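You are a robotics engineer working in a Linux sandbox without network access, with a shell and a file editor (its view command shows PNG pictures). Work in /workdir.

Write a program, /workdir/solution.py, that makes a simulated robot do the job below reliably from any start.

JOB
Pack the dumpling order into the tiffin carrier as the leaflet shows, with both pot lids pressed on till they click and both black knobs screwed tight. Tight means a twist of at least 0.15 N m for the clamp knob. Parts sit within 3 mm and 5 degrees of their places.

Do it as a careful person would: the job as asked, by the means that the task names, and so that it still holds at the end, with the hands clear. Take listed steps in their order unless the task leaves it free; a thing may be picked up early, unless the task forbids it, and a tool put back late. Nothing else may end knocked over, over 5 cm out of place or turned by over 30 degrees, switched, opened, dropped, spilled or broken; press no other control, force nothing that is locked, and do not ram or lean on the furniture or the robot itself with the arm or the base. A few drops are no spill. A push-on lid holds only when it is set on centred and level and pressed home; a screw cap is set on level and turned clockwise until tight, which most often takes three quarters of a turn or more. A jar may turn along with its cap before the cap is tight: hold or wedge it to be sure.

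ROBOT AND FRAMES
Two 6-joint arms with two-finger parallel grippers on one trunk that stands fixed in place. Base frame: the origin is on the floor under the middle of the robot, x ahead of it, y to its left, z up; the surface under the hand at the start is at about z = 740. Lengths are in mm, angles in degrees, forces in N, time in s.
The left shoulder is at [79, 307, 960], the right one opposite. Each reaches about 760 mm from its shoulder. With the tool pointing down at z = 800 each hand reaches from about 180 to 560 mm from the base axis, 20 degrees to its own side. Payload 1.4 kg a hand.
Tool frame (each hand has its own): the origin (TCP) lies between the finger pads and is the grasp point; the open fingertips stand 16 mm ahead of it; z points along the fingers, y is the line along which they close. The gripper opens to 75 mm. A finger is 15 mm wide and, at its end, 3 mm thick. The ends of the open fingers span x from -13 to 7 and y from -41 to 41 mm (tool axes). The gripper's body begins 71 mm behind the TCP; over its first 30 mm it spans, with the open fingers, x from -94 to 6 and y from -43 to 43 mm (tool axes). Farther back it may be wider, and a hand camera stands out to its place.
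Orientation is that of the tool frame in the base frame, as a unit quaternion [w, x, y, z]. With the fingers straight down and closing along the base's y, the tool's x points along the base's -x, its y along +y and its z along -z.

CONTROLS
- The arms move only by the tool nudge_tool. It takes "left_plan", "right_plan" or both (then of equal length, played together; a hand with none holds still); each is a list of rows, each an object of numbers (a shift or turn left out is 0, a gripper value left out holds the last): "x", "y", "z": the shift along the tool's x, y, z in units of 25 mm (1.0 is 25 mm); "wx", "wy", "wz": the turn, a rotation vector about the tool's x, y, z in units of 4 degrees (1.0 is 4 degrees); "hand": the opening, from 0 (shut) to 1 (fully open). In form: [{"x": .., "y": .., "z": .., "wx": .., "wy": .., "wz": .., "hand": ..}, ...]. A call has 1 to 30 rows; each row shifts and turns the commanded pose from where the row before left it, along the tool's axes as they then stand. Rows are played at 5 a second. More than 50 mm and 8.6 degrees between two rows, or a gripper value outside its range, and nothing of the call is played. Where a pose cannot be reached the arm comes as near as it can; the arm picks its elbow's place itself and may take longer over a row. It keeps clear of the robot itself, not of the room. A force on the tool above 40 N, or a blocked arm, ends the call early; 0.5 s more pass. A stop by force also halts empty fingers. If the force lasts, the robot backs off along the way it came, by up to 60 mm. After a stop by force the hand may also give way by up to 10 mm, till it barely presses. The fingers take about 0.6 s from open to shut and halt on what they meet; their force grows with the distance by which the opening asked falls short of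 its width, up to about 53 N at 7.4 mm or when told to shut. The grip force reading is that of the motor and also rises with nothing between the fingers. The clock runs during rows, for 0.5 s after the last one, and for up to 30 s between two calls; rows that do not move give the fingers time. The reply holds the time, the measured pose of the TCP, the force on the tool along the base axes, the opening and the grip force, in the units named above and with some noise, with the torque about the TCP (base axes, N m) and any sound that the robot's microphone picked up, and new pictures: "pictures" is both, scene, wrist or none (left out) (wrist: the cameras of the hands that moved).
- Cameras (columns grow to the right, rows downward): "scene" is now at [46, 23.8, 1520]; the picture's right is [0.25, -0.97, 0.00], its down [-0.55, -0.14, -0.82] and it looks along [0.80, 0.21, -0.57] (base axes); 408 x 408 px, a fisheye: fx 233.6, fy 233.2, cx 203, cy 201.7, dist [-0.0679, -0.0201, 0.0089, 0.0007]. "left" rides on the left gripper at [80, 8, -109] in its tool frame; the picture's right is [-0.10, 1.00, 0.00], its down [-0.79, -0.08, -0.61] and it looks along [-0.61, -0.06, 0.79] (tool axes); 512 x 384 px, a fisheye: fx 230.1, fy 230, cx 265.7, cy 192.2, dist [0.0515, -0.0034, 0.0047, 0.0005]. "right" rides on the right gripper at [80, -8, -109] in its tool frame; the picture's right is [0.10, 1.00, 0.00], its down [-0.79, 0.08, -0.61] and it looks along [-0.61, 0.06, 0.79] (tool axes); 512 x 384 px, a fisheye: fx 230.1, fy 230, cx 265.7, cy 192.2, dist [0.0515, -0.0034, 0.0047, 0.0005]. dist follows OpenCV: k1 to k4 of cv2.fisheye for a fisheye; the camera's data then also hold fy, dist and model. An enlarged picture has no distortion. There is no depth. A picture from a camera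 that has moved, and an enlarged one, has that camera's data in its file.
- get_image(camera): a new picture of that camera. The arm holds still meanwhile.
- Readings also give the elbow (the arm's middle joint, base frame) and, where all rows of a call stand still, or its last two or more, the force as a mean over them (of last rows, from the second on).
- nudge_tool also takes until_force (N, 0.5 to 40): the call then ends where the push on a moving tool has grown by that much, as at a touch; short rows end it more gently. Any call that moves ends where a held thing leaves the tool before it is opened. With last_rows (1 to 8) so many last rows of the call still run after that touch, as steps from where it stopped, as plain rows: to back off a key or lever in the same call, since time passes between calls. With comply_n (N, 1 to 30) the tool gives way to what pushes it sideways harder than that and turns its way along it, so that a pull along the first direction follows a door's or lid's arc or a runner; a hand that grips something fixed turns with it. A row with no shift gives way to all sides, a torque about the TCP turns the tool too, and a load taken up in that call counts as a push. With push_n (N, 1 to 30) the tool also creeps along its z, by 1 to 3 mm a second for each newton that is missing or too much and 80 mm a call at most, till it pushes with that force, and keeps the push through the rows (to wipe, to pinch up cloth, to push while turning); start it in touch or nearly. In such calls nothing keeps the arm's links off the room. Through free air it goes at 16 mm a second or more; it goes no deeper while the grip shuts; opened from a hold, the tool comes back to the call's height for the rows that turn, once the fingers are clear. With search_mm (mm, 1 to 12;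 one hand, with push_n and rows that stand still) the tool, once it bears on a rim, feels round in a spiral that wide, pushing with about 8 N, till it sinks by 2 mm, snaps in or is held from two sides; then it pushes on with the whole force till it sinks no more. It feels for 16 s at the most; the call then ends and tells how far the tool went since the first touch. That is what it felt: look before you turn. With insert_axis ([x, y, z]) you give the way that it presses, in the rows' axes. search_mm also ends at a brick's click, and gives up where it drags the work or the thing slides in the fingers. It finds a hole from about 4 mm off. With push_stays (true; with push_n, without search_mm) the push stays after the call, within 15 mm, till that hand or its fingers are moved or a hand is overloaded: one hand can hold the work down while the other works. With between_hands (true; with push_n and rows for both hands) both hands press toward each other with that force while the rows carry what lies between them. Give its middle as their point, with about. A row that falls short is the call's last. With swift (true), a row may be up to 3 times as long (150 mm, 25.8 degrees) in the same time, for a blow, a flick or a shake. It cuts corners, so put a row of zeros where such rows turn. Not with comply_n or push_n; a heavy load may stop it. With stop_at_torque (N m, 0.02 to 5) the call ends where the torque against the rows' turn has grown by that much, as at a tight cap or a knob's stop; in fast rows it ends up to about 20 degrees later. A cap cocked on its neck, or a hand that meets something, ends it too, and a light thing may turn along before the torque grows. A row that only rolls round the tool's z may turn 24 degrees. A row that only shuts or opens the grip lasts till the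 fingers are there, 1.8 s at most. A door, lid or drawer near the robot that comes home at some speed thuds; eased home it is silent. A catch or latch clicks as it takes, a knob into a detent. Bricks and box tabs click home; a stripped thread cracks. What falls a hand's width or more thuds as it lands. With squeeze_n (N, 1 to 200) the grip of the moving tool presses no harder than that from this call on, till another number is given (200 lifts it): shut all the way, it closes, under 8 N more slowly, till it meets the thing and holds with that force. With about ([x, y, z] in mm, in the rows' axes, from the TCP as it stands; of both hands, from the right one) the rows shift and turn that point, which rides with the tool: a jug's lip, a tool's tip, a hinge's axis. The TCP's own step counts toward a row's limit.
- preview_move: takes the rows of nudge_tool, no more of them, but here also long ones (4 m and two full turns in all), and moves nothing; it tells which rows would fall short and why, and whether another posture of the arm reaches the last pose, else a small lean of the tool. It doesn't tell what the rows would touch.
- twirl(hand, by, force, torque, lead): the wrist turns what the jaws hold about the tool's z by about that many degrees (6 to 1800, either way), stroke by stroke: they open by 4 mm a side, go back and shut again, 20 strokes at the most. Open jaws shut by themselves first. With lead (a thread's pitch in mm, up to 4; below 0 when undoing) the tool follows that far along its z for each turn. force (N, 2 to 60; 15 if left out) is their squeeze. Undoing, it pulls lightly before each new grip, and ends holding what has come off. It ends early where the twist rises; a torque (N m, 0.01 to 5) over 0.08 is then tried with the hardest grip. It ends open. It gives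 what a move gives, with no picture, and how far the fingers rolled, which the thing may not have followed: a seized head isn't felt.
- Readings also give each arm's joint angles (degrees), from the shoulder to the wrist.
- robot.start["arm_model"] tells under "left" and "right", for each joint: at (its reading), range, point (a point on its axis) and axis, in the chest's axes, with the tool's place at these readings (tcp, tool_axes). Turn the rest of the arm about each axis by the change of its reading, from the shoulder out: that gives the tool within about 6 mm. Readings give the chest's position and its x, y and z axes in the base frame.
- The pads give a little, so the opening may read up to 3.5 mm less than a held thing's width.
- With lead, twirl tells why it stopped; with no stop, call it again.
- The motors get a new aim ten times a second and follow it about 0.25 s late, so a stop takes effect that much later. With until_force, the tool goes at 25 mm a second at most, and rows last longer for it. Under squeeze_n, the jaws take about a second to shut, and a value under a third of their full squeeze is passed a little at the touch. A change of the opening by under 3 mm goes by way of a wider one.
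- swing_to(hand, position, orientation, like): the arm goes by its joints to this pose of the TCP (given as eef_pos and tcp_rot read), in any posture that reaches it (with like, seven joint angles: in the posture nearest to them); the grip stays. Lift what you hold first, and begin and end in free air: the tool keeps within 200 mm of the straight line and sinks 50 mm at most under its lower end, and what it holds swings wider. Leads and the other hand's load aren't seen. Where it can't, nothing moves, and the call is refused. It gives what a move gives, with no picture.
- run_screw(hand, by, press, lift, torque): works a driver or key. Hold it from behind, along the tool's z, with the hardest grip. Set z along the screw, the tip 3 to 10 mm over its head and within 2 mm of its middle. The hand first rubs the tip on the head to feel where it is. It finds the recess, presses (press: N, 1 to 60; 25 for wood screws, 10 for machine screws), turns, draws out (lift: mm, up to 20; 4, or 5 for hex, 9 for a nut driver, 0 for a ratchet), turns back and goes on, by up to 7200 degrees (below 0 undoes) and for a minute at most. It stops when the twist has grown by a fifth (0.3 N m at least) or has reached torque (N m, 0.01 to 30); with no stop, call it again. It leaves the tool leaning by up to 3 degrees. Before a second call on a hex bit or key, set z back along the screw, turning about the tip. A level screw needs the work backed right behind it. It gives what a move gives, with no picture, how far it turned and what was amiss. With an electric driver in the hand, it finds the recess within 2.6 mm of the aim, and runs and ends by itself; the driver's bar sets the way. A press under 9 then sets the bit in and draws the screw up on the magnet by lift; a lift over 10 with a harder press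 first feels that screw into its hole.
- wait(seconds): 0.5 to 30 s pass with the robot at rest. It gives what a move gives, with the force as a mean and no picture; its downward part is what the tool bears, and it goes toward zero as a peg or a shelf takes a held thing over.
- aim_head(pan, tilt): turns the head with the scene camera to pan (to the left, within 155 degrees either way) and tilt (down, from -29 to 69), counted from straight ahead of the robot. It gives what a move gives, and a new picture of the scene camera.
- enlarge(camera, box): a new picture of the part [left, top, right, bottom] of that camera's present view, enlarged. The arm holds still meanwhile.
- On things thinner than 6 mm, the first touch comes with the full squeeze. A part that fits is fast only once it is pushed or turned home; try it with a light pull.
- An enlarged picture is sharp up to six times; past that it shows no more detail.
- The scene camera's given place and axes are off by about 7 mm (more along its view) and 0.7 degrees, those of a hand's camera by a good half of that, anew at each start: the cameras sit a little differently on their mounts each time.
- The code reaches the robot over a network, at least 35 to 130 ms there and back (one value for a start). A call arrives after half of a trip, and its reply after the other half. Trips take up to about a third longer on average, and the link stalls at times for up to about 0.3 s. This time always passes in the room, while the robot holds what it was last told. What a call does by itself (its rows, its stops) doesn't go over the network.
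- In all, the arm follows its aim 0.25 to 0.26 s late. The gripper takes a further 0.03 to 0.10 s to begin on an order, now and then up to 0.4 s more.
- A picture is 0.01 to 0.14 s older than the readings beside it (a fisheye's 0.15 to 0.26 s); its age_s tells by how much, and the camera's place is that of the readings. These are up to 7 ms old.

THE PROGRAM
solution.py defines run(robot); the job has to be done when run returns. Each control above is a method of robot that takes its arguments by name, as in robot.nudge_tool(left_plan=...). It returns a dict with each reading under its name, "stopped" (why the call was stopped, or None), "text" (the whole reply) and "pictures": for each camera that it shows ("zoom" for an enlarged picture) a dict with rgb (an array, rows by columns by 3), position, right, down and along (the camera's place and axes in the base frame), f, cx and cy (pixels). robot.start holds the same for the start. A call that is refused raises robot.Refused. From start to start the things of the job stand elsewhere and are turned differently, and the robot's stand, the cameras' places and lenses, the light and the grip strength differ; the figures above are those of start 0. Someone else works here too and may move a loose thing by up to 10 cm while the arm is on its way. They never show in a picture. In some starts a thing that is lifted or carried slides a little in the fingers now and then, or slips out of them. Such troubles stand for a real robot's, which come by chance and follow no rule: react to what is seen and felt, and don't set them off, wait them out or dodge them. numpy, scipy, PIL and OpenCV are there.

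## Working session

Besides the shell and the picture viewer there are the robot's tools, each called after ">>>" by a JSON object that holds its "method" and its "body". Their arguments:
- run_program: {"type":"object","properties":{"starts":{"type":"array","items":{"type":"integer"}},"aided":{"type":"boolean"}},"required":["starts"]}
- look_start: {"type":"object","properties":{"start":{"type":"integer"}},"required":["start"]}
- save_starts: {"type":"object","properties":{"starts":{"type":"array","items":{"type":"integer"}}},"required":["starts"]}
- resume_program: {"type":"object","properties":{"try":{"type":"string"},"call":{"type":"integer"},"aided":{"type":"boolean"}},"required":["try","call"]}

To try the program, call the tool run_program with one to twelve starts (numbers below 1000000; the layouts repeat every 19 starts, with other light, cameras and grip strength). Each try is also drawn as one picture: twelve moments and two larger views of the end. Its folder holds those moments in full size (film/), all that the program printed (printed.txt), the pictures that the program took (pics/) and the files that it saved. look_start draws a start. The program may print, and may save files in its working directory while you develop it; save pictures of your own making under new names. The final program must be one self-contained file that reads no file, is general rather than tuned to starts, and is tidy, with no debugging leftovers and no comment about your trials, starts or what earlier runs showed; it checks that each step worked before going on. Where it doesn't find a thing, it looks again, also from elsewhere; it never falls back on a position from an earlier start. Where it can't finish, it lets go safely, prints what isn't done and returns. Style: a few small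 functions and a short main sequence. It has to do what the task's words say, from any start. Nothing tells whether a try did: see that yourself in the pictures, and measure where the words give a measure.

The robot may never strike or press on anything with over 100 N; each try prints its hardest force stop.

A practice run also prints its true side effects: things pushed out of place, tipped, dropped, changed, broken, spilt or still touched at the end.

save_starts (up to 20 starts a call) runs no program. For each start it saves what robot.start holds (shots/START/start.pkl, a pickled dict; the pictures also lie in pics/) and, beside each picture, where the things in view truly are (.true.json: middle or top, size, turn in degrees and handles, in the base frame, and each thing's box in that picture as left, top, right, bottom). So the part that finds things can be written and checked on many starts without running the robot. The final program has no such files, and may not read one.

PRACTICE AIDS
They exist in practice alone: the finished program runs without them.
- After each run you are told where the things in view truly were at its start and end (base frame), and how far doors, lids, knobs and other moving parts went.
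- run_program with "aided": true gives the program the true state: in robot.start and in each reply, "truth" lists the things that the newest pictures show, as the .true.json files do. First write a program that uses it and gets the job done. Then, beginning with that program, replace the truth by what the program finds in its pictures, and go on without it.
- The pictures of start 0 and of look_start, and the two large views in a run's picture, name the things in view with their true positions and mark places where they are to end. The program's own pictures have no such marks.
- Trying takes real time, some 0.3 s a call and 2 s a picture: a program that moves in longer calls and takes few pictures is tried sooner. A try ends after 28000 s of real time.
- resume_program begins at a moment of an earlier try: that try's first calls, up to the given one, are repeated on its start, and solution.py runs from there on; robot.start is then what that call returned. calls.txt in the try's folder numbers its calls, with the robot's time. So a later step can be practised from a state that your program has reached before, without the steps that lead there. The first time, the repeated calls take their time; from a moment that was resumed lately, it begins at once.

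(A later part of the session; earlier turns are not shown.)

```bash
cd /workdir; cat src/h_moves.py
```

```text
# ---------------------------------------------------------------- picking up and setting down

# For each kind: the squeeze, and the width of what lies between the fingers.
GRIPS = {"parcel": (3, 23.5), "pot": (25, 38), "dish": (25, 35), "lid": (30, 45), "knob": (40, 25.7),
         "cover": (50, 23), "handle": (50, 14.4)}
TIN_GRIP = (200, 2.8)
ROOM = Thing("room", np.eye(4))


def expect(condition, trouble):
    if not condition:
        raise Setback(trouble)


def go(arm, goal, step=20.0, **options):
    stopped = arm.move(goal, step, **options)
    expect(not stopped and arm.miss(goal) < 35, stopped or "the %s hand is blocked" % arm.side)


def park(world, arm):
    if abs(arm.target - PARKED).max() > 5:
        stopped = arm.follow(route(world, arm, PARKED, arm.width))
        expect(not stopped, stopped)


def travel(world, arm, goal, opening=None):
    stopped = arm.follow(route(world, arm, arm.aim(goal), opening or arm.width), opening=opening)
    expect(not stopped, stopped)


def use(world, arm):
    """Gets the other arm out of this one's way."""
    for other in world.arms:
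        if other is not arm:
            park(world, other)
    if world.busy is not arm:
        arm.reset()
    world.busy = arm


def back_off(world, arm, thing):
    go(arm, backed(arm.hand.T, way_out(world, arm, arm.hand.T, arm.width, thing) or 56), 9)


def see(world, arm, thing, shift):
    """Looks at a thing that may be off by about shift: along the rod that it is on, or else lying flat."""
    freedom = level(shift, shift * 30 / thing.shape.size * bool(thing.shape.period))
    if thing.parent and thing.parent.kind == "frame":
        freedom = np.array([0, 0, shift, 0, 0, 0])
    share, seen = world.look(arm, {thing: freedom}, reach=max(6, 1.6 * shift))[thing]
    expect(share > (.25 if thing.parent else .4) and seen > 8, "the %s is not where it was" % thing.kind)


def reach_for(world, arm, thing, tool, opening):
    """Brings the open fingers round the thing, to the pose tool in its frame."""
    back = way_out(world, arm, thing.T @ tool, opening, thing)
    expect(back, "no room for the hand at the %s" % thing.kind)
    travel(world, arm, backed(thing.T @ tool, back), opening)
    see(world, arm, thing, 4)
    arm.arrive(backed(thing.T @ tool, 26), 1.5)
    see(world, arm, thing, 1.5)
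    go(arm, thing.T @ tool, 7)
    if 1.4 < arm.miss(thing.T @ tool) < 7:
        arm.trim(.6)
        arm.arrive(thing.T @ tool, 1.4, tries=2)
    expect(arm.miss(thing.T @ tool) < 4, "the hand can't get to the %s" % thing.kind)


def pick_up(world, arm, thing, grasp):
    use(world, arm)
    reach_for(world, arm, thing, grasp.pick, grasp.opening)
    tool, (force, width) = thing.T @ grasp.pick, GRIPS.get(thing.kind, TIN_GRIP)
    up = way_out(world, arm, tool, grasp.opening, thing, load_of(thing, grasp.hold)) or 40
    plumb = pose(R=rot(0, np.degrees(np.arctan2(-grasp.hold[2, 0], -grasp.hold[2, 2])), 0))
    arm.pads.local = pose(apply(inv(arm.hand.T), tool[:3, 3]) * (1, 0, 1)) @ plumb
    arm.grip(0, force)
    expect(max(width - 5, 1.2) < arm.width < width + 4, "the fingers missed the %s" % thing.kind)
    arm.held, arm.origin = thing, thing.T
    thing.parent, thing.local = arm.pads, inv(grasp.hold @ plumb)
    if thing.kind == "parcel":
        thing.shape = parcel_shape(arm.width + .5)
    go(arm, shifted(tool, up * UP), 10)
    arm.trim()
    check_held(world, arm, 3, .8)


def check_held(world, arm, across=.25, down=1.5, close=()):
    """Measures how the thing lies in the fingers; it may have moved so far across and down."""
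    thing = arm.held
    shares = world.look(arm, {arm.pads: slide(thing, across, down)}, close, 3 + 1.7 * max(across, down))
    expect(shares[thing][0] > .35, "the %s has slipped" % thing.kind)
    return shares


def holding_at(arm, T):
    """The tool's pose at which what it holds is at T."""
    return T @ inv(arm.held.T) @ arm.hand.T


def clearance_over(world, arm, T, least=-2.0):
    """How far above T the held thing is in the open; None if the hand can't lift it there."""
    tool = holding_at(arm, T)
    return way_out(world, arm, tool, release_width(arm.held), arm.held, load_of(arm.held, inv(T) @ tool), least)


def easiest_seat(world, arm, holder, options):
    """Of poses in the holder's frame, each with a cost, the easiest for the thing as it lies in the hand."""
    poses, costs = map(np.array, zip(*options))
    costs = costs + strain(arm, holding_at(arm, holder.T @ poses))
    for least, k in itertools.product((NEAR, 0, -2), costs.argsort()[:min(80, np.isfinite(costs).sum())]):
        if clearance_over(world, arm, holder.T @ poses[k], least):
            return poses[k]
    raise Setback("no room to set the %s down" % arm.held.kind)


def bring(world, arm, goal):
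    """Carries the held thing to the open air over its goal."""
    travel(world, arm, holding_at(arm, shifted(goal, (clearance_over(world, arm, goal) or 60) * UP)))


def align(world, arm, holder, seat, height, tolerance, close=False):
    """Holds the thing over its seat (a pose in the holder's frame), by eye."""
    thing = arm.held
    ends = [(x, 0, 0) for x in (-1, 1)] * np.array(thing.shape.corners[:, 0].max() * .9 * bool(thing.shape.period))
    for k in range(5):
        spots = [(apply(thing.T, end + (0, 0, 12)), 70) for end in np.unique(ends, axis=0)] if close and k else ()
        shares = check_held(world, arm, close=spots)
        carrier = {part: shares[part] for part in world.stack()}
        expect(agreement(carrier) > .25 or not k and sum(seen for _, seen in carrier.values()) < 60,
               "the carrier is not where it was")
        tool, spots = holding_at(arm, shifted(holder.T @ seat, height * UP)), apply(inv(arm.hand.T) @ thing.T, ends)
        if k and arm.miss(tool, spots) < tolerance + .1 * (k - 1):
            return
        arm.arrive(tool, .9 * tolerance, spots)


def let_go(world, arm, holder, seat):
    """Opens the fingers and draws them back; should they meet something as they open, it tries a little higher."""
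    thing = arm.held
    for _ in range(3):
        if arm.grip(release_width(thing)) > release_width(thing) - 2:
            break
        arm.grip(0, GRIPS.get(thing.kind, TIN_GRIP)[0])
        go(arm, shifted(arm.true(arm.target), 2.5 * UP))
    arm.held, arm.bias, thing.shape = None, arm.bias * .3, SHAPES[thing.kind]
    thing.parent, thing.local = None if holder is ROOM else holder, flat(*seat[:3, 3], yaw_of(seat))
    back_off(world, arm, thing)


def set_down(world, arm, spot):
    """Sets the held thing on the table."""
    thing = arm.held
    bring(world, arm, spot)
    check_held(world, arm)
    arm.arrive(holding_at(arm, shifted(spot, 10 * UP)), 2)
    go(arm, holding_at(arm, spot), 4)
    let_go(world, arm, ROOM, spot)
    thing.local[2, 3] = TABLE
    see(world, arm, thing, 2.5)


def set_in(world, arm, tin, seat):
    """Sets the held thing into its bay or ring."""
    thing = arm.held
    bring(world, arm, tin.T @ seat)
    align(world, arm, tin, seat, 10, 1.1)
    go(arm, holding_at(arm, shifted(tin.T @ seat, -UP)), 4)
    let_go(world, arm, tin, seat)
    see(world, arm, thing, 2)
    turn = wrap(yaw_of(thing.local) - yaw_of(seat))
    expect(norm(thing.local[:2, 3] - seat[:2, 3]) < 2.6 and abs(turn) < 4, "the %s is off its place" % thing.kind)


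def cap(world, arm, tin, seat):
    """Sets the held lid on its pot; unless it clicks at once, the shut fingers press it home."""
    lid, arm.clicked = arm.held, False
    pot = min(world.of_kind("pot"), key=lambda pot: norm(pot.at - apply(tin.T, seat[:3, 3])))
    bring(world, arm, tin.T @ seat)
    world.look(arm, {pot: level(.7, 0)})
    seat = flat(*pot.local[:2, 3], seat[2, 3], yaw_of(seat))
    align(world, arm, tin, seat, 12, .9, close=True)
    go(arm, holding_at(arm, shifted(tin.T @ seat, -3 * UP)), 3)
    let_go(world, arm, tin, seat)
    if not arm.clicked:
        arm, grasp = stand_over(world, lid)
        arm.clicked, top = False, backed(pose((0, 0, 10), grasp.hold[:3, :3]), 16)
        reach_for(world, arm, lid, backed(top, 5), 0)
        for depth in (9, 16, 24):
            if not arm.clicked:
                go(arm, backed(lid.T @ top, -depth), 4)
        go(arm, backed(lid.T @ top, 60), 9)
    expect(arm.clicked, "the lid doesn't click")


def stand_over(world, thing):
    """The arm and the upright grasp with which to work on a thing where it is."""
    way = find_way(world, thing, [(thing.T, 0)], upright=True)
    expect(way, "no hand gets at the %s" % thing.kind)
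    use(world, way.arm)
    return way.arm, way.grasp


def is_home(world, arm, thing):
    """Whether a thing on the rods has gone all the way down."""
    seat, spots = thing.local, thing.shape.corners * (1, 1, 0)
    close = [(apply(thing.T, (0, 0, 10)), max(2.4 * thing.shape.size, 80))]
    freedom = np.array([.7, .7, 3, 2, 2, .5] if thing.shape.big else [.3, .3, 3, 0, 0, 0])
    share, _ = world.look(arm, {thing: freedom}, close)[thing]
    proud, thing.local = (apply(thing.local, spots)[:, 2] - seat[2, 3]).max(), seat
    return share > .4 and proud < 3.5


def thread(world, arm, frame, seat):
    """Lowers the held thing's eyes over the rods, down to its seat. After a miss it aims a little nearer or farther."""
    thing = arm.held
    eyes = np.array([(x, 0, EYE_TOP - 3 if "tin" in thing.kind else 0) for x in ((-ROD, ROD) if thing.shape.big else [0])])
    above = ROD_TOP - eyes[0, 2] - seat[2, 3]
    bring(world, arm, frame.T @ seat)
    for shift in (0, 1.3, -2.6, 1.3, 2.6, -5.2, 2.6):
        arm.pads.local = arm.pads.local @ pose((shift, 0, 0))
        align(world, arm, frame, seat, above + 4.5, .9, close=True)
        go(arm, holding_at(arm, shifted(frame.T @ seat, (above - (10 if thing.shape.big else 14)) * UP)), 2.5)
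        check_held(world, arm, down=3, close=[(p, 70) for p in apply(thing.T, eyes)])
        at = apply(inv(frame.T) @ thing.T, eyes)
        if at[:, 2].max() < ROD_TOP - 4.5 and norm(abs(at[:, :2]) - (ROD, 0), axis=1).max() < 4:
            break
        go(arm, shifted(arm.hand.T, 14 * UP), 5)
    else:
        raise Setback("the %s won't go onto the rods" % thing.kind)
    for height in [*np.arange(above - 50, 10, -45), 6] if above > 25 else ():
        go(arm, holding_at(arm, shifted(frame.T @ seat, height * UP)), 5)
        check_held(world, arm)
    go(arm, holding_at(arm, shifted(frame.T @ seat, -2.5 * UP)), 4)
    let_go(world, arm, frame, seat)
    if not is_home(world, arm, thing):
        thing.attach(None)
        raise Setback("the %s hasn't gone down the rods" % thing.kind)


def screw(world, knob, tight):
    """Turns a knob on its rod down by some turns, or till a fresh grip finds it tight."""
    arm, grasp = stand_over(world, knob)
    reach_for(world, arm, knob, grasp.pick, grasp.opening)
    start, fast = knob.local[2, 3], False
    for _ in range(5 if tight else 1):
        if not fast:
            rolled, stopped = arm.twirl(1080)
            fast = stopped and rolled < 45
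    back_off(world, arm, knob)
    arm.reset()
    knob.local[2, 3] = KNOB_SEAT if tight else start - 3 * LEAD
    see(world, arm, knob, 4)
    expect(fast == tight and knob.local[2, 3] < (KNOB_SEAT + 2.5 if tight else THREAD_TOP - 1.2), "the knob isn't down")


# ---------------------------------------------------------------- making room, and bringing things within reach

def put_aside(world, thing, spots):
    """Carries the thing to one of the spots (the first ones rather), if a hand can."""
    goals = [(T, k / 4) for k, spot in enumerate(spots) for T in alike(thing, spot)]
    way = goals and find_way(world, thing, goals)
    if way:
        pick_up(world, way.arm, thing, way.grasp)
        set_down(world, way.arm, easiest_seat(world, way.arm, ROOM, goals))
    return bool(way)


def clear_away(world, thing, reserved):
    return put_aside(world, thing, itertools.islice(free_spots(world, thing, reserved), 16))


def rake(world, thing, arm, tool, stroke):
    """Draws the thing toward the robot with the shut fingers, and finds it anew."""
    use(world, arm)
    hook = inv(thing.T) @ tool
    travel(world, arm, shifted(tool, 32 * UP), 0)
    see(world, arm, thing, 4)
    arm.arrive(shifted(thing.T @ hook, 18 * UP), 1.5)
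    see(world, arm, thing, 1.5)
    go(arm, thing.T @ hook, 5)
    go(arm, shifted(thing.T @ hook, stroke), 7)
    thing.T = shifted(thing.T, stroke)
    go(arm, shifted(arm.hand.T, 40 * UP), 7)
    park(world, arm)
    world.forget(thing)
    world.survey()


def bring_near(world, thing, goals):
    """For a thing that no hand carries to a goal in one go: sets it down half way, rakes it, or clears its front."""
    def leads_on(spot):
        with thing.supposed(spot):
            way = find_way(world, thing, goals, tries=40)
        return way and way.cost < 5

    if put_aside(world, thing, filter(leads_on, itertools.islice(free_spots(world, thing), 30))):
        return
    if way := "tin" not in thing.kind and find_rake(world, thing):
        return rake(world, thing, *way)
    front = thing.at + np.outer(np.arange(0, 130, 20), (-1, 0, 0)) + 10 * UP
    others = sorted((other for other in world.things if not other.parent and other not in (thing, world.stack()[0])),
                    key=lambda other: other.distance(front).min())
    expect(any(clear_away(world, other, [Thing(other.kind, other.T)]) for other in others if other.distance(front).min() < 60),
           "the %s is out of reach" % thing.kind)


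def draw_frame(world, frame, path):
    """Draws the frame along the path with a hand on each rod."""
    holds = {arm: rod_grasp(world, arm, frame, path) for arm in world.arms}
    for arm, hold in holds.items():
        reach_for(world, arm, frame, hold, 30)
    for arm in holds:
        arm.grip(0)
        expect(3 < arm.width < 8, "the fingers missed a rod")
    play({arm: [arm.aim(shifted(T @ hold, 6 * UP)) for T in path[:1] + path] for arm, hold in holds.items()})
    for arm in holds:
        arm.trim()
    play({arm: [arm.aim(shifted(path[-1] @ hold, z * UP)) for z in (6, 6, 3, 0, -3)] for arm, hold in holds.items()})
    shift = np.mean([arm.hand.at - (path[-1] @ hold)[:3, 3] for arm, hold in holds.items()], 0)
    frame.T = shifted(path[-1], shift * (1, 1, 0))
    for arm in holds:
        arm.grip(30)
        arm.bias = arm.bias * 0
    for arm in holds:
        back_off(world, arm, frame)
        see(world, arm, frame, 6)


def fetch_frame(world):
    frame = world.of_kind("frame")[0]
    path, blockers = plan_station(world, frame)
    reserved = [Thing("frame", T) for T in [*path[::2], *shifted(path[-1], box((-20, 20), (-20, 20), [0]))]]
    while blockers:
        moved = next((thing for thing in blockers if clear_away(world, thing, reserved)), None)
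        expect(moved, "the frame's way can't be cleared")
        blockers.remove(moved)
    draw_frame(world, frame, path)
```

```bash
cd /workdir; cat src/i_main.py; cat dev/exp.py dev/xp.py dev/rec.py dev/lg.py dev/load.py solution.py
```

```text
# ---------------------------------------------------------------- the job

# A step brings a thing of a kind to x and z in the frame of its holder; one with no way to place it screws a knob down.
Step = collections.namedtuple("Step", "place kind holder x z")
LEAFLET = [Step(thread, "blue tin", "frame", 0, PLATE),
           *(Step(set_in, "parcel", "blue tin", x, TIN_FLOOR) for x in BAYS),
           Step(thread, "yellow tin", "frame", 0, PLATE + TIN_HEIGHT),
           *(Step(set_in, "parcel", "yellow tin", x, TIN_FLOOR) for x in BAYS),
           Step(thread, "red tin", "frame", 0, PLATE + 2 * TIN_HEIGHT),
           Step(set_in, "dish", "red tin", 0, TIN_FLOOR),
           *(Step(set_in, "pot", "red tin", x, TIN_FLOOR) for x in RINGS),
           *(Step(cap, "lid", "red tin", x, LID_SEAT) for x in RINGS),
           Step(thread, "cover", "frame", 0, PLATE + 3 * TIN_HEIGHT),
           Step(thread, "handle", "frame", 0, KNOB_SEAT - STRAP),
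           *(Step(thread, "knob", "frame", x, THREAD_TOP) for x in (-ROD, ROD)),
           # One knob is run part way down first, or the other would lever the handle's far end up.
           Step(None, "knob", "frame", ROD, KNOB_SEAT + 3),
           *(Step(None, "knob", "frame", x, KNOB_SEAT) for x in (-ROD, ROD))]


def open_steps(world):
    return [step for step in LEAFLET if world.packed.get(step) not in world.things]


def pack(world, step):
    """Brings the easiest thing of the step's kind to its place; if none can be brought, one is got nearer."""
    holder, loose = world.of_kind(step.holder)[0], world.loose(step.kind)
    options = seats(loose[0], step.x, step.z)
    goals = [(holder.T @ T, cost) for T, cost in options]
    loose = [thing for thing in loose if thing.at[2] > TABLE + PLATE] or loose
    ways = {thing: way for thing in loose if (way := find_way(world, thing, goals))}
    if not ways:
        return bring_near(world, min(loose, key=lambda thing: thing.at[0]), goals)
    thing = min(ways, key=lambda thing: ways[thing].cost)
    arm = ways[thing].arm
    pick_up(world, arm, thing, ways[thing].grasp)
    step.place(world, arm, holder, easiest_seat(world, arm, holder, options))
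    world.packed[step] = thing


def tighten(world, step):
    knob = min(world.of_kind("knob"), key=lambda knob: abs(knob.local[0, 3] - step.x))
    screw(world, knob, step.z == KNOB_SEAT)
    world.packed[step] = knob


def outlook(arm, x, y, z, pitch=0, roll=0):
    """A pose from which the hand's camera overlooks the table; y and roll count toward the arm's own side."""
    side = SIDES[arm.side]
    return pose((x, y * side, z), attitude(-8 * side, pitch) @ rot(0, 0, roll * side))


def get_ready(world):
    """Finds the parts, and learns where the hands and their cameras truly are."""
    play({arm: sweep(arm.q, PARKED, 5) for arm in world.arms})
    world.survey()
    for arm in world.arms:
        world.find_fingertips(arm)
        arm.follow(sweep(arm.q, arm.aim(outlook(arm, 430, 220, 940)), 5))
        world.find_bearings(arm)
        for T in (outlook(arm, 560, 250, 920, pitch=30), outlook(arm, 480, 260, 900, roll=75)):
            travel(world, arm, T)
            world.look(arm, reach=10)
        park(world, arm)


def lay_down(world, arm):
    """Lifts the held thing clear and puts it on a free spot that the hand reaches, or back where it lay."""
    thing = arm.held
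    go(arm, shifted(arm.hand.T, (clearance_over(world, arm, thing.T) or 20) * UP), 6)
    world.look(arm, {arm.pads: slide(thing, 6, 6)}, reach=14)
    spots = [(spot, k / 20) for k, spot in enumerate(itertools.islice(free_spots(world, thing), 200))]
    spots += [(flat(*arm.origin[:2, 3], TABLE, yaw_of(arm.origin)), 2)] * int(arm.origin[2, 3] < TABLE + 1)
    goals = [(shifted(T, drop * UP), cost + 10 * drop)
             for spot, cost in spots for T in alike(thing, spot)[::1 if thing.shape.period else 3] for drop in (0, 6)]
    expect(goals, "no room for the %s" % thing.kind)
    set_down(world, arm, easiest_seat(world, arm, ROOM, goals))


def withdraw(world, arm):
    """Ends whatever the hand was doing: it lays down what it still holds, opens and parks."""
    if thing := arm.held:
        force, width = GRIPS.get(thing.kind, TIN_GRIP)
        if arm.grip(0, force) > max(width - 5, 1.2):
            lay_down(world, arm)
        else:
            arm.held = None
            world.forget(thing)
    if abs(arm.target - PARKED).max() > 5:
        arm.grip(min(arm.width + 8, 75))
        if clearance(world, arm, arm.q[None], arm.width, None)[0] < WIDE:
            go(arm, backed(arm.hand.T, 40), 8)
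        park(world, arm)
    arm.reset()


def find_missing(world):
    """Looks for what the scene camera didn't find with the hands' cameras."""
    for arm, (x, y) in itertools.product(world.arms, ((480, 120), (480, 380), (380, 200))):
        if world.missing():
            use(world, arm)
            travel(world, arm, outlook(arm, x, y, 960, pitch=15), 75)
            world.look(arm)
            world.seek(TopView([arm.snap()], world.bounds))
    expect(not world.missing(), "not found: %s" % ", ".join(world.missing()))


def clear_hands(world):
    for arm in world.arms:
        withdraw(world, arm)


def take_stock(world):
    clear_hands(world)
    world.survey()
    find_missing(world)


def frame_is_near(world):
    frame = world.of_kind("frame")[0]
    return (frame.at[0] < max(world.bounds[0] + 42, 430) + 20 and abs(frame.at[1]) < 50
            and abs(wrap(yaw_of(frame.T) - 90, 180)) < 15)


def advance(world, step):
    if not world.packed and not frame_is_near(world):
        fetch_frame(world)
    else:
        (pack if step.place else tighten)(world, step)


def attempt(action, world, *details):
    """Whether the action went through without a setback."""
    try:
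        action(world, *details)
        return True
    except (Setback, world.robot.Refused) as trouble:
        print("Setback:", trouble)
        return False


def work(world):
    """Does the open steps in order, and takes stock after each setback. Returns when done or getting nowhere."""
    tries, sure = collections.Counter(), True
    while (steps := open_steps(world)) and tries[steps[0]] < 8:
        tries[steps[0]] += 1
        sure = (sure and not world.missing() or attempt(take_stock, world)) and attempt(advance, world, steps[0])


def run(robot):
    world = World(robot)
    attempt(get_ready, world)
    work(world)
    if not any(attempt(clear_hands, world) for _ in range(3)):
        print("Not done: clearing the hands")
    for step in open_steps(world):
        print("Not done: %s the %s (%s)" % ("placing" if step.place else "screwing down", step.kind, step.holder))
hook()
import traceback
def attempt(action,w,*a):
    try: action(w,*a); return True
    except (Setback,w.robot.Refused) as e:
        print('Setback [%d]'%w.robot.n,str(e)[:90],[f.name for f in traceback.extract_tb(e.__traceback__) if f.name not in('h','expect','attempt','advance')][-3:])
        w.setbacks=getattr(w,'setbacks',0)+1
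        if w.setbacks>12: raise RuntimeError('too many setbacks')
        return False
def finish(w):
    try: work(w)
    except Exception: print('!',traceback.format_exc()[-500:])
    w.setbacks=0; attempt(clear_hands,w); print('! open',[LEAFLET.index(s) for s in open_steps(w)]); final(w)
def experiment(robot):
    w=World(Recorder(robot)); attempt(get_ready,w); checkpoint(w,'ready'); finish(w)
def tool(x,y,z,heading=0,tilt=0,roll=0):
    return pose((x,y,z),rot(0,0,heading)@rot(0,-tilt,0)@rot(0,0,roll)@DOWN)
fmt=lambda v:'['+' '.join('%.1f'%x for x in v)+']'
def dump(w,a,name):
    vs=[({**{k:x for k,x in v.picture.items() if k!='rgb'},'png':cv2.imencode('.png',v.picture['rgb'])[1]},v.camera.T,v.camera is w.head) for v in w.views if hasattr(v,'picture')]
    pickle.dump(dict(views=vs,things=[(t.kind,t.T,t is a.held,t.parent.kind if t.parent else None) for t in w.things],arms=[([p.T for p in b.parts],b.width,b is a) for b in w.arms]),open('%04d_%s.look'%(w.robot.n,name),'wb'))
def undump(f):
    d=pickle.load(open(f,'rb')); parts=[]; things=[]
    for Ts,width,me in d['arms']:
        ps=[Thing('part',T) for T in Ts]
        for p,sh in zip(ps,(FOREARM_SHAPE,WRIST_SHAPE,hand_shape(round(width)))): p.shape,p.margin=sh,1.5
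        parts+=ps
        if me: hand,wd=ps[2],width
    for k,T,held,par in d['things']:
        t=Thing(k,T,hand if held else None); t.held,t.par=held,par; things.append(t)
        if held and k=='parcel': t.shape=parcel_shape(wd+.5)
    views=[View({**p,'rgb':cv2.imdecode(p['png'],1)},Thing('camera',T,None if sc else hand)) for p,T,sc in d['views']]
    return views,things,things+parts,hand
def hook():
    v0=View.__init__
    def vi(s,p,c): v0(s,p,c); s.picture=p
    View.__init__=vi
    import inspect,traceback
    g=globals(); look0,arrive0,survey0=World.look,Arm.arrive,World.survey
    def look(w,a,free={},close=(),reach=6.):
        h=a.hand.T; old={t:t.local for t in list(free)+([a.pads] if a.held else [])}; sh=look0(w,a,free,close,reach)
        name='_'.join(f.function for f in inspect.stack(0)[2:0:-1])
        print('[%d] %s %.2f'%(w.robot.n,name,agreement(sh)),a.side[0],fmt(gap(h,a.hand.T)),*[f'| {t.kind} {sh[a.held if t is a.pads else t][0]:.2f} {fmt(gap(np.eye(4) if t is a.pads else T,t.local))}' for t,T in old.items()],
              *['LOW %s %.2f/%d'%(t.kind,*v) for t,v in sh.items() if v[0]<.25 and v[1]>25],flush=True); shot(w,name); dump(w,a,name); return sh
    def arrive(a,G,tol,spots=((0,0,0),),tries=4):
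        n=a.robot.n; arrive0(a,G,tol,spots,tries); print('    arrive %d miss %.1f'%(a.robot.n-n,a.miss(G,spots)),fmt(gap(G,a.hand.T)) if a.miss(G,spots)>tol else '')
    def survey(w):
        old={t:t.at for t in w.things}; survey0(w)
        print('[%d] survey'%w.robot.n,len(w.things),w.missing(),*(['new %s %s'%(t.kind,fmt([*t.at,yaw_of(t.T)])) for t in w.things if t not in old] if old else []),*['gone %s %s'%(t.kind,fmt(p)) for t,p in old.items() if t not in w.things],flush=True)
    fu0=World.follow_up
    def fu(w,t,v): p=t.at; fu0(w,t,v); print('   follow_up',t.kind,fmt(p),'->',fmt(t.at))
    World.look,Arm.arrive,World.survey,World.follow_up=look,arrive,survey,fu
    log=open('log.txt','w'); import builtins
    def pr(*a,**k):
        builtins.print(*a,file=log,flush=True)
        if str(a[0]).startswith(('Setback','Not done','t=','!')): builtins.print(*a)
    g['print']=pr
    def wrapf(name,before=None,after=None):
        f=g[name]
        @functools.wraps(f)
        def h(*a,**k):
            if before: before(*a,**k)
            r=f(*a,**k)
            if after: after(*a,**k)
            return r
        g[name]=h
    def bp(w,step): print('== step',LEAFLET.index(step),step.kind,step.x,'[%d] t=%.0f'%(w.robot.n,w.robot.t),flush=True); checkpoint(w,'s%d_%d'%(LEAFLET.index(step),w.robot.n))
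    wrapf('pack',bp); wrapf('tighten',bp)
    wrapf('fetch_frame',lambda w:checkpoint(w,'fetch_%d'%w.robot.n))
    wrapf('draw_frame',lambda w,f,p:(print('== draw',fmt([*f.at,yaw_of(f.T)]),'->',fmt(p[-1][:2,3])),checkpoint(w,'draw_%d'%w.robot.n)),lambda w,f,p:print('   frame',fmt([*f.at,yaw_of(f.T)])))
    ih=g['is_home']
    def ih2(w,a,t): r=ih(w,a,t); print('-- home',t.kind,r); return r
    g['is_home']=ih2
    wrapf('take_stock',lambda w:checkpoint(w,'stock_%d'%w.robot.n))
    wrapf('pick_up',lambda w,a,t,gr:print('-- pick',t.kind,fmt([*t.at,yaw_of(t.T)]),a.side,'cost %.1f tilt %.0f'%(gr.cost,180-tilt_of(t.T@gr.pick)),fmt(gr.hold[:3,3]),flush=True),lambda w,a,t,gr:print('   width',a.width))
    def al(w,a,*_): g['_last']=a.held
    def lies(w,a,*_):
        t=_last; print('-- lies',t.kind,fmt([*t.local[:3,3],yaw_of(t.local)]),'world',fmt([*t.at,yaw_of(t.T)]),flush=True)
    for n in ('set_down','set_in','cap','thread'): wrapf(n,al,lies)
    def lg(w,a,holder,seat): state(a,'let go',holder)
    wrapf('let_go',lg)
    wrapf('rake',lambda w,t,a,tool,s:(print('-- rake',t.kind,fmt([*t.at,yaw_of(t.T)]),a.side,'tilt %.0f'%(180-tilt_of(tool)),fmt(s)),checkpoint(w,'rake_%d'%w.robot.n)))
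    wrapf('bring_near',lambda w,t,go:print('-- near',t.kind))
    tw0=Arm.twirl
    def tw(a,angle): r=tw0(a,angle); print('   twirl',r,a.width,fmt(a.hand.at),[l for l in a.reply['text'].split('\n') if not l.startswith(('left_','right_','chest','head ','time'))]); return r
    Arm.twirl=tw
    LEAFLET[:]=[s._replace(place=g[s.place.__name__]) if s.place else s for s in LEAFLET]
def final(w):
    print('t=%.0f calls %d'%(w.robot.t,w.robot.n)); checkpoint(w,'end')
    for t in w.things:
        if t.parent or t.kind=='frame': print('  ',t.kind,fmt([*t.at,yaw_of(t.T)]),fmt([*t.local[:3,3],yaw_of(t.local)]))
ALL=np.array([5,5,5,5,5,5.])
def truth(r,*names):
    for t in r.get('truth') or []:
        if any(n in t['name'] for n in names): print('      T',t['name'],t['centre'],'size',t['size'],'yaw',t['yaw'],'tilt',t.get('tilt'),t.get('foot_top_z'))
def tsnap(w,a,*names): truth(w.robot.get_image(camera=a.side),*names)
def state(a,tag,holder=None):
    r=a.reply; t=a.held
    print('   ',tag,'[%d]'%a.robot.n,'hand',fmt(a.hand.at),'F',r[a.side+'_wrist_force'],'M',r[a.side+'_torque'],'w',a.width,*([fmt((inv(holder.T)@t.T)[:3,3]),'tilt %.1f'%tilt_of(t.T)] if t and holder else []))
"""development only: records calls, saves overlays and checkpoints"""
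import os,pickle,time,copy
class Recorder:
    def __init__(s,robot,n=0): s._r=robot; s.start=robot.start; s.Refused=robot.Refused; s.n=n; s.f=open('calls.pkl','wb'); s.t=robot.start.get('time',0)
    def __getattr__(s,name):
        if name.startswith('__'): raise AttributeError(name)
        def f(**k):
            t0=time.time(); r=getattr(s._r,name)(**k); s.n+=1; s.t=r.get('time',s.t)
            pickle.dump((s.n,name,k,{a:b for a,b in r.items() if a!='pictures'},time.time()-t0),s.f); s.f.flush()
            if r.get('stopped'): print('   [%d] stopped:'%s.n,r['stopped'][:110])
            if 'sound' in r['text'].lower() or 'heard' in r['text'].lower(): print('   [%d]'%s.n,[l for l in r['text'].split('\n') if 'sound' in l.lower() or 'heard' in l.lower()])
            return r
        return f
    def __getstate__(s): return {'n':s.n}
    def __setstate__(s,d): s.__dict__.update(d)
def calls(run):
    out=[]
    with open(glob.glob(f'/workdir/runs/{run}*/calls.pkl')[0],'rb') as f:
        while True:
            try: out.append(pickle.load(f))
            except EOFError: return out
def checkpoint(world,name):
    v=world.__dict__.pop('views',None)
    pickle.dump(world,open(name+".pkl","wb")); world.views=v; pass
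def restore(robot,run,name):
    w=pickle.load(open(glob.glob(f'/workdir/runs/{run}*/{name}.pkl')[0],'rb')); R=Recorder(robot,w.robot.n); w.robot=R
    for t in w.things: t.shape=SHAPES[t.kind]
    for a in w.arms: a.robot=R; a.parts[0].shape,a.parts[1].shape=FOREARM_SHAPE,WRIST_SHAPE
    return w
def shot(world,name,views=None,things=None):
    ims=[overlay(v,things or world.things,world.hiders(),1) for v in (views or world.views)]
    H=max(i.shape[0] for i in ims); ims=[np.pad(i,((0,H-i.shape[0]),(0,0),(0,0))) for i in ims]
    cv2.imwrite('%04d_%s.jpg'%(world.robot.n,name),np.hstack(ims)[...,::-1],[1,90])
"""log lines between two call numbers, with the true pose (relative to the frame) of things of a name"""
import sys,re,glob,pickle,numpy as np
run=glob.glob(f'/workdir/runs/{sys.argv[1]}*')[0]; a,b=map(int,sys.argv[2:4]); name=sys.argv[4] if len(sys.argv)>4 else None
T={}
with open(run+'/calls.pkl','rb') as f:
    while True:
        try: n,_,k,r,_=pickle.load(f)
        except EOFError: break
        if r.get('truth'): T[n]=r['truth']
def rel(n):
    out={}
    for m in range(n-3,n+1):
        tr=T.get(m,[]); fr=[t for t in tr if 'frame' in t['name']]
        if fr:
            c=np.array(fr[0]['centre']); y=np.radians(fr[0]['yaw']%180); R=np.array([[np.cos(y),np.sin(y)],[-np.sin(y),np.cos(y)]])
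            out=[]
            for t in tr:
                p=R@(np.array(t['centre'])-c)[:2]
                if name in t['name'] and abs(p[0])<110 and abs(p[1])<45: out.append('(%.1f %.1f z%.0f y%.0f%s)'%(*p,t['foot_top_z'][0]-740,(t['yaw']-fr[0]['yaw'])%180,' t%s'%t['tilt'] if t.get('tilt') else ''))
    return ' '.join(out)
cur=0;last=None
for l in open(run+'/log.txt'):
    m=re.search(r'\[(\d+)\]',l)
    if m: cur=int(m.group(1))
    if a<=cur<=b and not l.startswith('   follow_up'):
        l=re.sub(r' LOW .*','',l.rstrip()).replace('_check_held','').replace('reach_for_see','reach').replace('-0.0','0').replace('0.0 ','0 ')
        l=re.sub(r' F \[.*M \[.*?\]','',l) if 'let go' in l else l
        s=rel(cur) if name and l.startswith('[') else ''
        print(l[:175],'T '+s if s and s!=last else ''); last=s or last
import glob,sys,pickle,time,json
sys.path.insert(0,'/workdir/dev')
for f in sorted(glob.glob('/workdir/src/*.py')): exec(compile(open(f).read(),f,'exec'))
from view import *
np.set_printoptions(precision=2,suppress=True,linewidth=170)
def overlay(view,things,others,scale=2,gain=130):
    im=cv2.resize(np.clip(view.rgb*gain,0,255).astype(np.uint8),None,fx=scale,fy=scale,interpolation=cv2.INTER_CUBIC)
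    for t in things:
        p,n,l=view.edges(t,others)
        if len(p)==0: continue
        W=apply(t.T,p); off,cl,sc=view.match(W,n@t.T[:3,:3].T,l,1.5)
        for uv,o,c,s in zip(view.pixels(W),off,cl,sc):
            ok=c>.5 and abs(o)<2*np.hypot(.35/s,.2)+.2
            cv2.circle(im,tuple((((uv+.5)*scale-.5)*16).astype(int)),14,(0,255,255) if ok else (255,0,255),-1,cv2.LINE_AA,4)
    return im
def from_truth(truth):
    out=[]
    for t in truth:
        n=t['name']; c=t['centre']
        k={'carrier frame':'frame','steamed leaf parcel':'parcel','sauce tin':'red tin','sauce pot':'pot','chilli dish':'dish','tin cover':'cover','carrying handle':'handle','sauce pot lid':'lid','parcel tin':'blue tin' if c[1]>100 else 'yellow tin'}.get(n,n)
        out.append(Thing(k,flat(c[0],c[1],t['foot_top_z'][0],t['yaw'])))
    return out
exec(compile(open('/workdir/dev/rec.py').read(),'rec.py','exec'))
exec(compile(open('/workdir/dev/xp.py').read(),'xp.py','exec'))
import os; os.environ['OMP_NUM_THREADS']='1'; os.environ['OPENBLAS_NUM_THREADS']='1'
import sys; sys.path.insert(0,'/workdir/dev')
import load,traceback
exec(compile(open('/workdir/dev/exp.py').read(),'/workdir/dev/exp.py','exec'),load.__dict__)
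def run(robot):
    try: load.experiment(robot)
    except Exception:
        t=traceback.format_exc(); load.print(t) if hasattr(load,'print') else 0; print('CRASH',t[-300:])
```

```bash
cd /workdir/dev; export OMP_NUM_THREADS=1 OPENBLAS_NUM_THREADS=1; ls ../runs/026_start0 | grep -v -e jpg -e look | head -60 | tr '\n' ' '; echo; python3 lg.py 026_start0 780 1000 knob | cut -c1-230
```

```text
calls.pkl calls.txt draw_125.pkl end.pkl fetch_30.pkl film film.png log.txt pics printed.txt ready.pkl s0_150.pkl s0_169.pkl s0_188.pkl s10_541.pkl s11_560.pkl s12_589.pkl s13_619.pkl s14_663.pkl s15_707.pkl s16_818.pkl s16_866.pkl s17_899.pkl s18_925.pkl s19_937.pkl s19_971.pkl s1_244.pkl s20_982.pkl s2_271.pkl s3_295.pkl s4_326.pkl s5_370.pkl s6_397.pkl s7_424.pkl s7_443.pkl s8_468.pkl s9_516.pkl solution.py stock_851.pkl stock_956.pkl 
[781] thread 0.65 r [1.2 -1.0 0.9 0 -0.1 -0.3] | pads 0.67 [5.6 0.2 -1.1 -0.5 -2.4 0.3] 
[783] align 0.63 r [-0.4 0.3 -1.5 0 0 0.1] | pads 0.74 [4.7 -0.1 0.5 -0.6 -0.8 0.4] 
    arrive 4 miss 0.9 [0.7 0.5 -0.1 0.1 0.1 0.0] 
[791] align 0.64 r [-0.3 1.0 0 0 -0.1 0.1] | pads 0.73 [5.6 0.2 -1.1 -0.6 -2.5 0.2] 
    arrive 4 miss 1.0 [0.9 0.3 0.9 -0.1 0 0] 
[799] align 0.64 r [0.5 -0.7 0 0 -0.1 -0.1] | pads 0.69 [5.6 0.2 -1.1 -0.6 -2.4 0.2] 
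    arrive 4 miss 0.5 
[807] align 0.64 r [0 -0.4 0.4 0.1 0.2 0] | pads 0.68 [5.7 0.2 -1.1 -0.7 -2.6 0.2] 
[812] thread 0.60 r [-1.0 0.7 2.3 -0.1 -0.1 0.1] | pads 0.59 [5.5 0.2 -0.9 -0.7 -2.6 0.2] 
    let go [813] hand [414.1 4.1 908.5] w 14.2 [-1.8 -0.1 132.0] tilt 0.6 
[818] ih2_is_home 0.72 r [0.5 -0.4 -0.1 -0.2 -0.3 -0.3] | handle 0.82 [0.4 0.2 2.1 -0.7 0.1 -0.2] 
-- home handle True 
-- lies handle [0 0 129.0 0.0] world [416.6 0.3 869.0 89.9] 
== step 16 knob -96.0 [818] t=1316 
-- pick knob [487.3 -242.1 740 -45.0] right cost 0 tilt 0 [0 0 19.5] 
[821] reach 0.98 r [0 0.4 2.7 -0.1 -0.1 0.0] | knob 0.95 [0.9 0.7 0 0 0 0.0] 
    arrive 2 miss 0.2 
[824] reach 0.92 r [0.5 -0.1 0.7 0 0 0.0] | knob 0.88 [-0.3 0.4 0 0 0 0] 
[828] pick_up 0.92 r [-0.4 0.6 -0.7 0.1 0 -0.1] | pads 0.95 [-3.2 0 1.2 0 -0.2 0.0] 
   width 24.4 
[831] align 0.63 r [-2.6 0.9 -2.8 0.5 -0.6 -0.2] | pads 0.59 [-3.2 0 1.3 0 -0.3 0.0] 
    arrive 3 miss 0.8 
[837] align 0.75 r [1.4 -0.9 0.7 0.2 0 0.7] | pads 0.87 [-3.2 0.1 0.3 0 -0.4 0] 
    arrive 1 miss 0.8 
[841] align 0.78 r [0.5 -0.5 -0.1 0 0 0.0] | pads 0.87 [-3.1 0.3 0.4 -0.1 -0.6 0] 
[845] thread 0.77 r [-0.2 0.5 0.9 0.1 0 0.1] | pads 0.81 [-3.1 0.4 0.4 -0.1 -1.1 0.0] 
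    let go [846] hand [418.7 -99.3 905.8] w 24.4 [-97.3 -0.6 145.8] tilt 0.8 
   [847] ['heard: thud'] 
[851] ih2_is_home 0.67 r [0 0.5 -0.9 -0.3 0.3 -0.1] | knob 0.34 [0.2 0.2 -5.9 0 0 0] 
-- home knob False 
Setback [851] the knob hasn't gone down the rods ['pack', 'thread'] 
[866] survey 19 {} new knob [466.9 -142.3 740 0.0] gone knob [416.6 -95.8 878.5] 
== step 16 knob -96.0 [866] t=1375 
-- pick knob [451.2 -369.4 740 45.0] right cost 0 tilt 0 [0 0 19.5] 
[868] reach 0.56 r [2.2 4.3 2.9 -0.3 -0.1 0.1] | knob 1.00 [1.4 1.0 0 0 0 0.0] 
    arrive 2 miss 1.3 
[871] reach 0.57 r [0 -0.9 0.4 -0.1 -0.1 0.1] | knob 1.00 [0.2 -0.8 0 0 0 0.0] 
    arrive 1 miss 0.6 
[876] pick_up 0.56 r [0.3 -0.4 -0.1 0 0.2 0] | pads 0.96 [-1.2 0.1 -0.5 0 -0.2 0] 
   width 24.8 
[878] align 0.66 r [-0.4 -0.8 -2.1 0.3 -0.8 -0.3] | pads 0.58 [-1.2 0.2 -0.3 0 -0.1 0] 
    arrive 4 miss 1.0 [0.9 -0.4 0.3 -0.1 0.1 0.1] 
[885] align 0.78 r [1.4 -2.4 0.8 0.3 0.5 0.0] | pads 0.85 [-1.2 0.5 -1.1 -0.1 -0.4 0] 
    arrive 1 miss 0.6 
[889] align 0.78 r [0.7 -0.2 0.2 0.1 0.2 0.1] | pads 0.86 [-1.2 0.6 -1.2 -0.1 -0.4 0] 
[893] thread 0.76 r [-0.6 0.9 0.8 0.1 0.3 0.1] | pads 0.82 [-1.1 0.6 -1.1 -0.1 -0.6 0.0] 
    let go [894] hand [418.6 -96.7 897.4] w 24.8 [-96.0 0.9 138.9] tilt 0.5 
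[899] ih2_is_home 0.74 r [0.6 0.3 -1.1 -0.4 -0.1 0.1] | knob 0.63 [-0.4 0.3 0.5 0 0 0] 
-- home knob True 
-- lies knob [-96.0 0 138.5 30.0] world [418.6 -96.0 878.5 119.7] 
== step 17 knob 96.0 [899] t=1419 
-- pick knob [466.5 -142.1 740 0] right cost 2.0 tilt 30 [-4.8 -2.7 20.9] 
[901] reach 0.70 r [-0.5 1.0 0 -0.2 -0.3 -0.6] | knob 1.00 [0.3 -0.4 0 0 0 0] 
    arrive 1 miss 0.7 
[903] reach 0.67 r [0.4 0 -0.3 0.4 0.6 0.5] | knob 1.00 [-1.1 -0.4 0 0 0 0] 
    arrive 2 miss 1.0 
[909] pick_up 0.68 r [-0.5 0 -0.3 -0.6 -0.4 -0.1] | pads 1.00 [0 0 1.2 0 30.5 0.0] 
   width 24.4 
[911] align 0.61 r [2.9 -3.0 -1.7 0.2 1.0 0.0] | pads 1.00 [0.7 0 2.3 0 30.7 0.0] 
    arrive 1 miss 0.7 
[915] align 0.74 r [0.3 -0.2 0 -0.2 0.1 -0.2] | pads 0.99 [0.6 0.3 2.1 -0.1 30.2 0] 
[919] thread 0.73 r [0.3 0.7 0.5 -0.1 0.2 -0.4] | pads 1.00 [1.0 0.3 3.0 -0.1 27.5 0] 
    let go [920] hand [415.7 92.1 902.1] w 24.1 [96.5 -0.4 138.2] tilt 0.4 
[925] ih2_is_home 0.73 r [0.7 -0.2 -0.6 0 0 0] | knob 0.88 [0.2 0 0.3 0 0 0] 
-- home knob True 
-- lies knob [96.0 0 138.5 -75.0] world [419.4 96.1 878.5 14.7] 
== step 18 knob 96.0 [925] t=1456 
[929] reach 0.80 l [3.6 -1.4 0.3 0.2 0.1 -0.6] | knob 0.76 [0 0 -1.1 0 0 0.0] 
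    arrive 1 miss 1.2 
[931] reach 0.78 l [-0.4 0.1 -0.1 0.1 -0.1 0] | knob 0.76 [0 0 0.2 0 0 0] 
    arrive 1 miss 0.7 
   twirl (1080.0, False) 40.3 [421.8 96.7 890.1] ['fingers rolled: 1080.0', 'strokes: 7'] 
[937] screw_see 0.69 l [-0.4 -0.9 -1.1 -0.1 -0.2 0] | knob 0.80 [0 0 1.9 0 0 0] 
== step 19 knob -96.0 [937] t=1544 
[943] reach 0.66 r [-2.0 0.9 -0.1 0.2 -0.9 -0.3] | knob 0.74 [0 0 0.3 0 0 0] 
    arrive 3 miss 0.9 
[947] reach 0.67 r [-0.1 -0.1 0.1 0.1 0 0] | knob 0.67 [0 0 0.4 0 0 0] 
   twirl (1080.0, False) 39.6 [418.7 -93.9 903.6] ['fingers rolled: 1080.0', 'strokes: 7'] 
   twirl (427.0, False) 39.3 [417.3 -94.0 905.2] ['fingers rolled: 427.0', 'strokes: 5'] 
   [951] stopped: the grip shut on nothing 
   twirl (480.0, False) 0 [417.1 -94.5 905.4] ['fingers rolled: 480.0', 'strokes: 4', 'stopped: the grip shut on nothing'] 
   [952] stopped: the jaws are shut, and hold nothing 
   twirl (0.0, False) 0 [417.2 -94.5 905.4] ['fingers rolled: 0.0', 'strokes: 0', 'stopped: the jaws are shut, and hold nothing'] 
   [953] stopped: the jaws are shut, and hold nothing 
   twirl (0.0, False) 0 [417.2 -94.4 905.4] ['fingers rolled: 0.0', 'strokes: 0', 'stopped: the jaws are shut, and hold nothing'] 
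[956] screw_see 0.59 r [0.8 0.8 -0.8 0 0.1 0.2] | knob 0.60 [0 0 0.4 0 0 0] 
Setback [956] the knob isn't down ['tighten', 'screw'] 
[971] survey 19 {} 
== step 19 knob -96.0 [971] t=1778 
[974] reach 0.68 r [0 -1.2 0.2 -0.1 0.2 -0.1] | knob 0.62 [0 0 0.1 0 0 0.0] 
    arrive 1 miss 0.6 
[976] reach 0.70 r [0.1 -0.3 0.6 -0.1 0 0.1] | knob 0.57 [0 0 0.1 0 0 0.0] 
   [978] stopped: the twist at the wrist rose to the torque asked for 
   twirl (298.0, True) 39.9 [417.3 -96.9 893.9] ['fingers rolled: 298.0', 'strokes: 6', 'stopped: the twist at the wrist rose to the torque asked for'] 
   [979] stopped: the twist at the wrist rose to the torque asked for 
   twirl (4.0, True) 38.9 [417.4 -97.5 892.5] ['fingers rolled: 4.0', 'strokes: 2', 'stopped: the twist at the wrist rose to the torque asked for'] 
[982] screw_see 0.62 r [-0.9 -0.1 0.2 0.2 -0.7 0.5] | knob 0.69 [0 0 0.3 0 0 0.0] 
== step 20 knob 96.0 [982] t=1849 
[986] reach 0.74 l [-0.4 0.7 -0.2 0 -1.5 0.1] | knob 0.79 [0 0 -1.8 0 0 0] 
    arrive 1 miss 1.0 
[988] reach 0.76 l [0 -0.3 -0.1 0 -0.2 0] | knob 0.76 [0 0 0.3 0 0 0] 
    arrive 1 miss 1.2 
   twirl (632.0, False) 59.7 [419.8 98.0 891.3] ['fingers rolled: 632.0', 'strokes: 6'] 
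   [992] stopped: the twist at the wrist rose to the torque asked for 
   twirl (17.0, True) 38.9 [419.6 94.4 891.0] ['fingers rolled: 17.0', 'strokes: 2', 'stopped: the twist at the wrist rose to the torque asked for'] 
[995] screw_see 0.63 l [-0.6 -2.0 0.8 0.2 0.1 -0.1] | knob 0.60 [0 0 2.0 0 0 0] 
! open [] 
t=1958 calls 999 
   blue tin [418.3 -0.5 747.0 89.7] [0 0 7.0 0.0] 
   yellow tin [418.3 -0.5 783.0 89.7] [0 0 43.0 0.0] 
   red tin [418.3 -0.5 819.0 89.7] [0 0 79.0 0.0] 
   cover [418.3 -0.5 855.0 89.7] [0 0 115.0 0.0] 
   parcel [416.7 -49.7 751.0 -1.4] [-49.2 1.4 4.0 -91.1] 
   parcel [417.4 -0.1 787.0 -0.4] [0.4 0.9 4.0 -90.1] 
   parcel [418.3 48.2 751.0 179.4] [48.7 0.2 4.0 89.7] 
   parcel [417.3 -0.9 751.0 179.1] [-0.4 1.0 4.0 89.3] 
   parcel [420.2 50.5 787.0 0] [51.1 -1.7 4.0 -89.8] 
   parcel [418.2 -51.6 787.0 178.3] [-51.1 -0.1 4.0 88.6] 
   pot [417.0 55.1 823.0 -90.3] [55.6 1.5 4.0 -180.0] 
   pot [417.1 -55.4 823.0 89.7] [-54.9 0.9 4.0 0] 
   dish [418.5 -1.2 823.0 134.7] [-0.6 -0.2 4.0 45.0] 
   lid [417.1 -55.4 839.0 89.7] [-54.9 0.9 20 0.0] 
   lid [416.0 55.1 839.0 -30.3] [55.6 2.6 20 -120.0] 
   handle [418.3 -0.5 869.0 89.7] [0 0 129.0 0.0] 
   frame [418.3 -0.5 740 89.7] [418.3 -0.5 740 89.7] 
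   knob [417.8 -96.5 872.3 119.7] [-96.0 0 132.3 30.0] 
   knob [418.8 95.5 874.0 14.7] [96.0 0 134.0 -75.0] 
```

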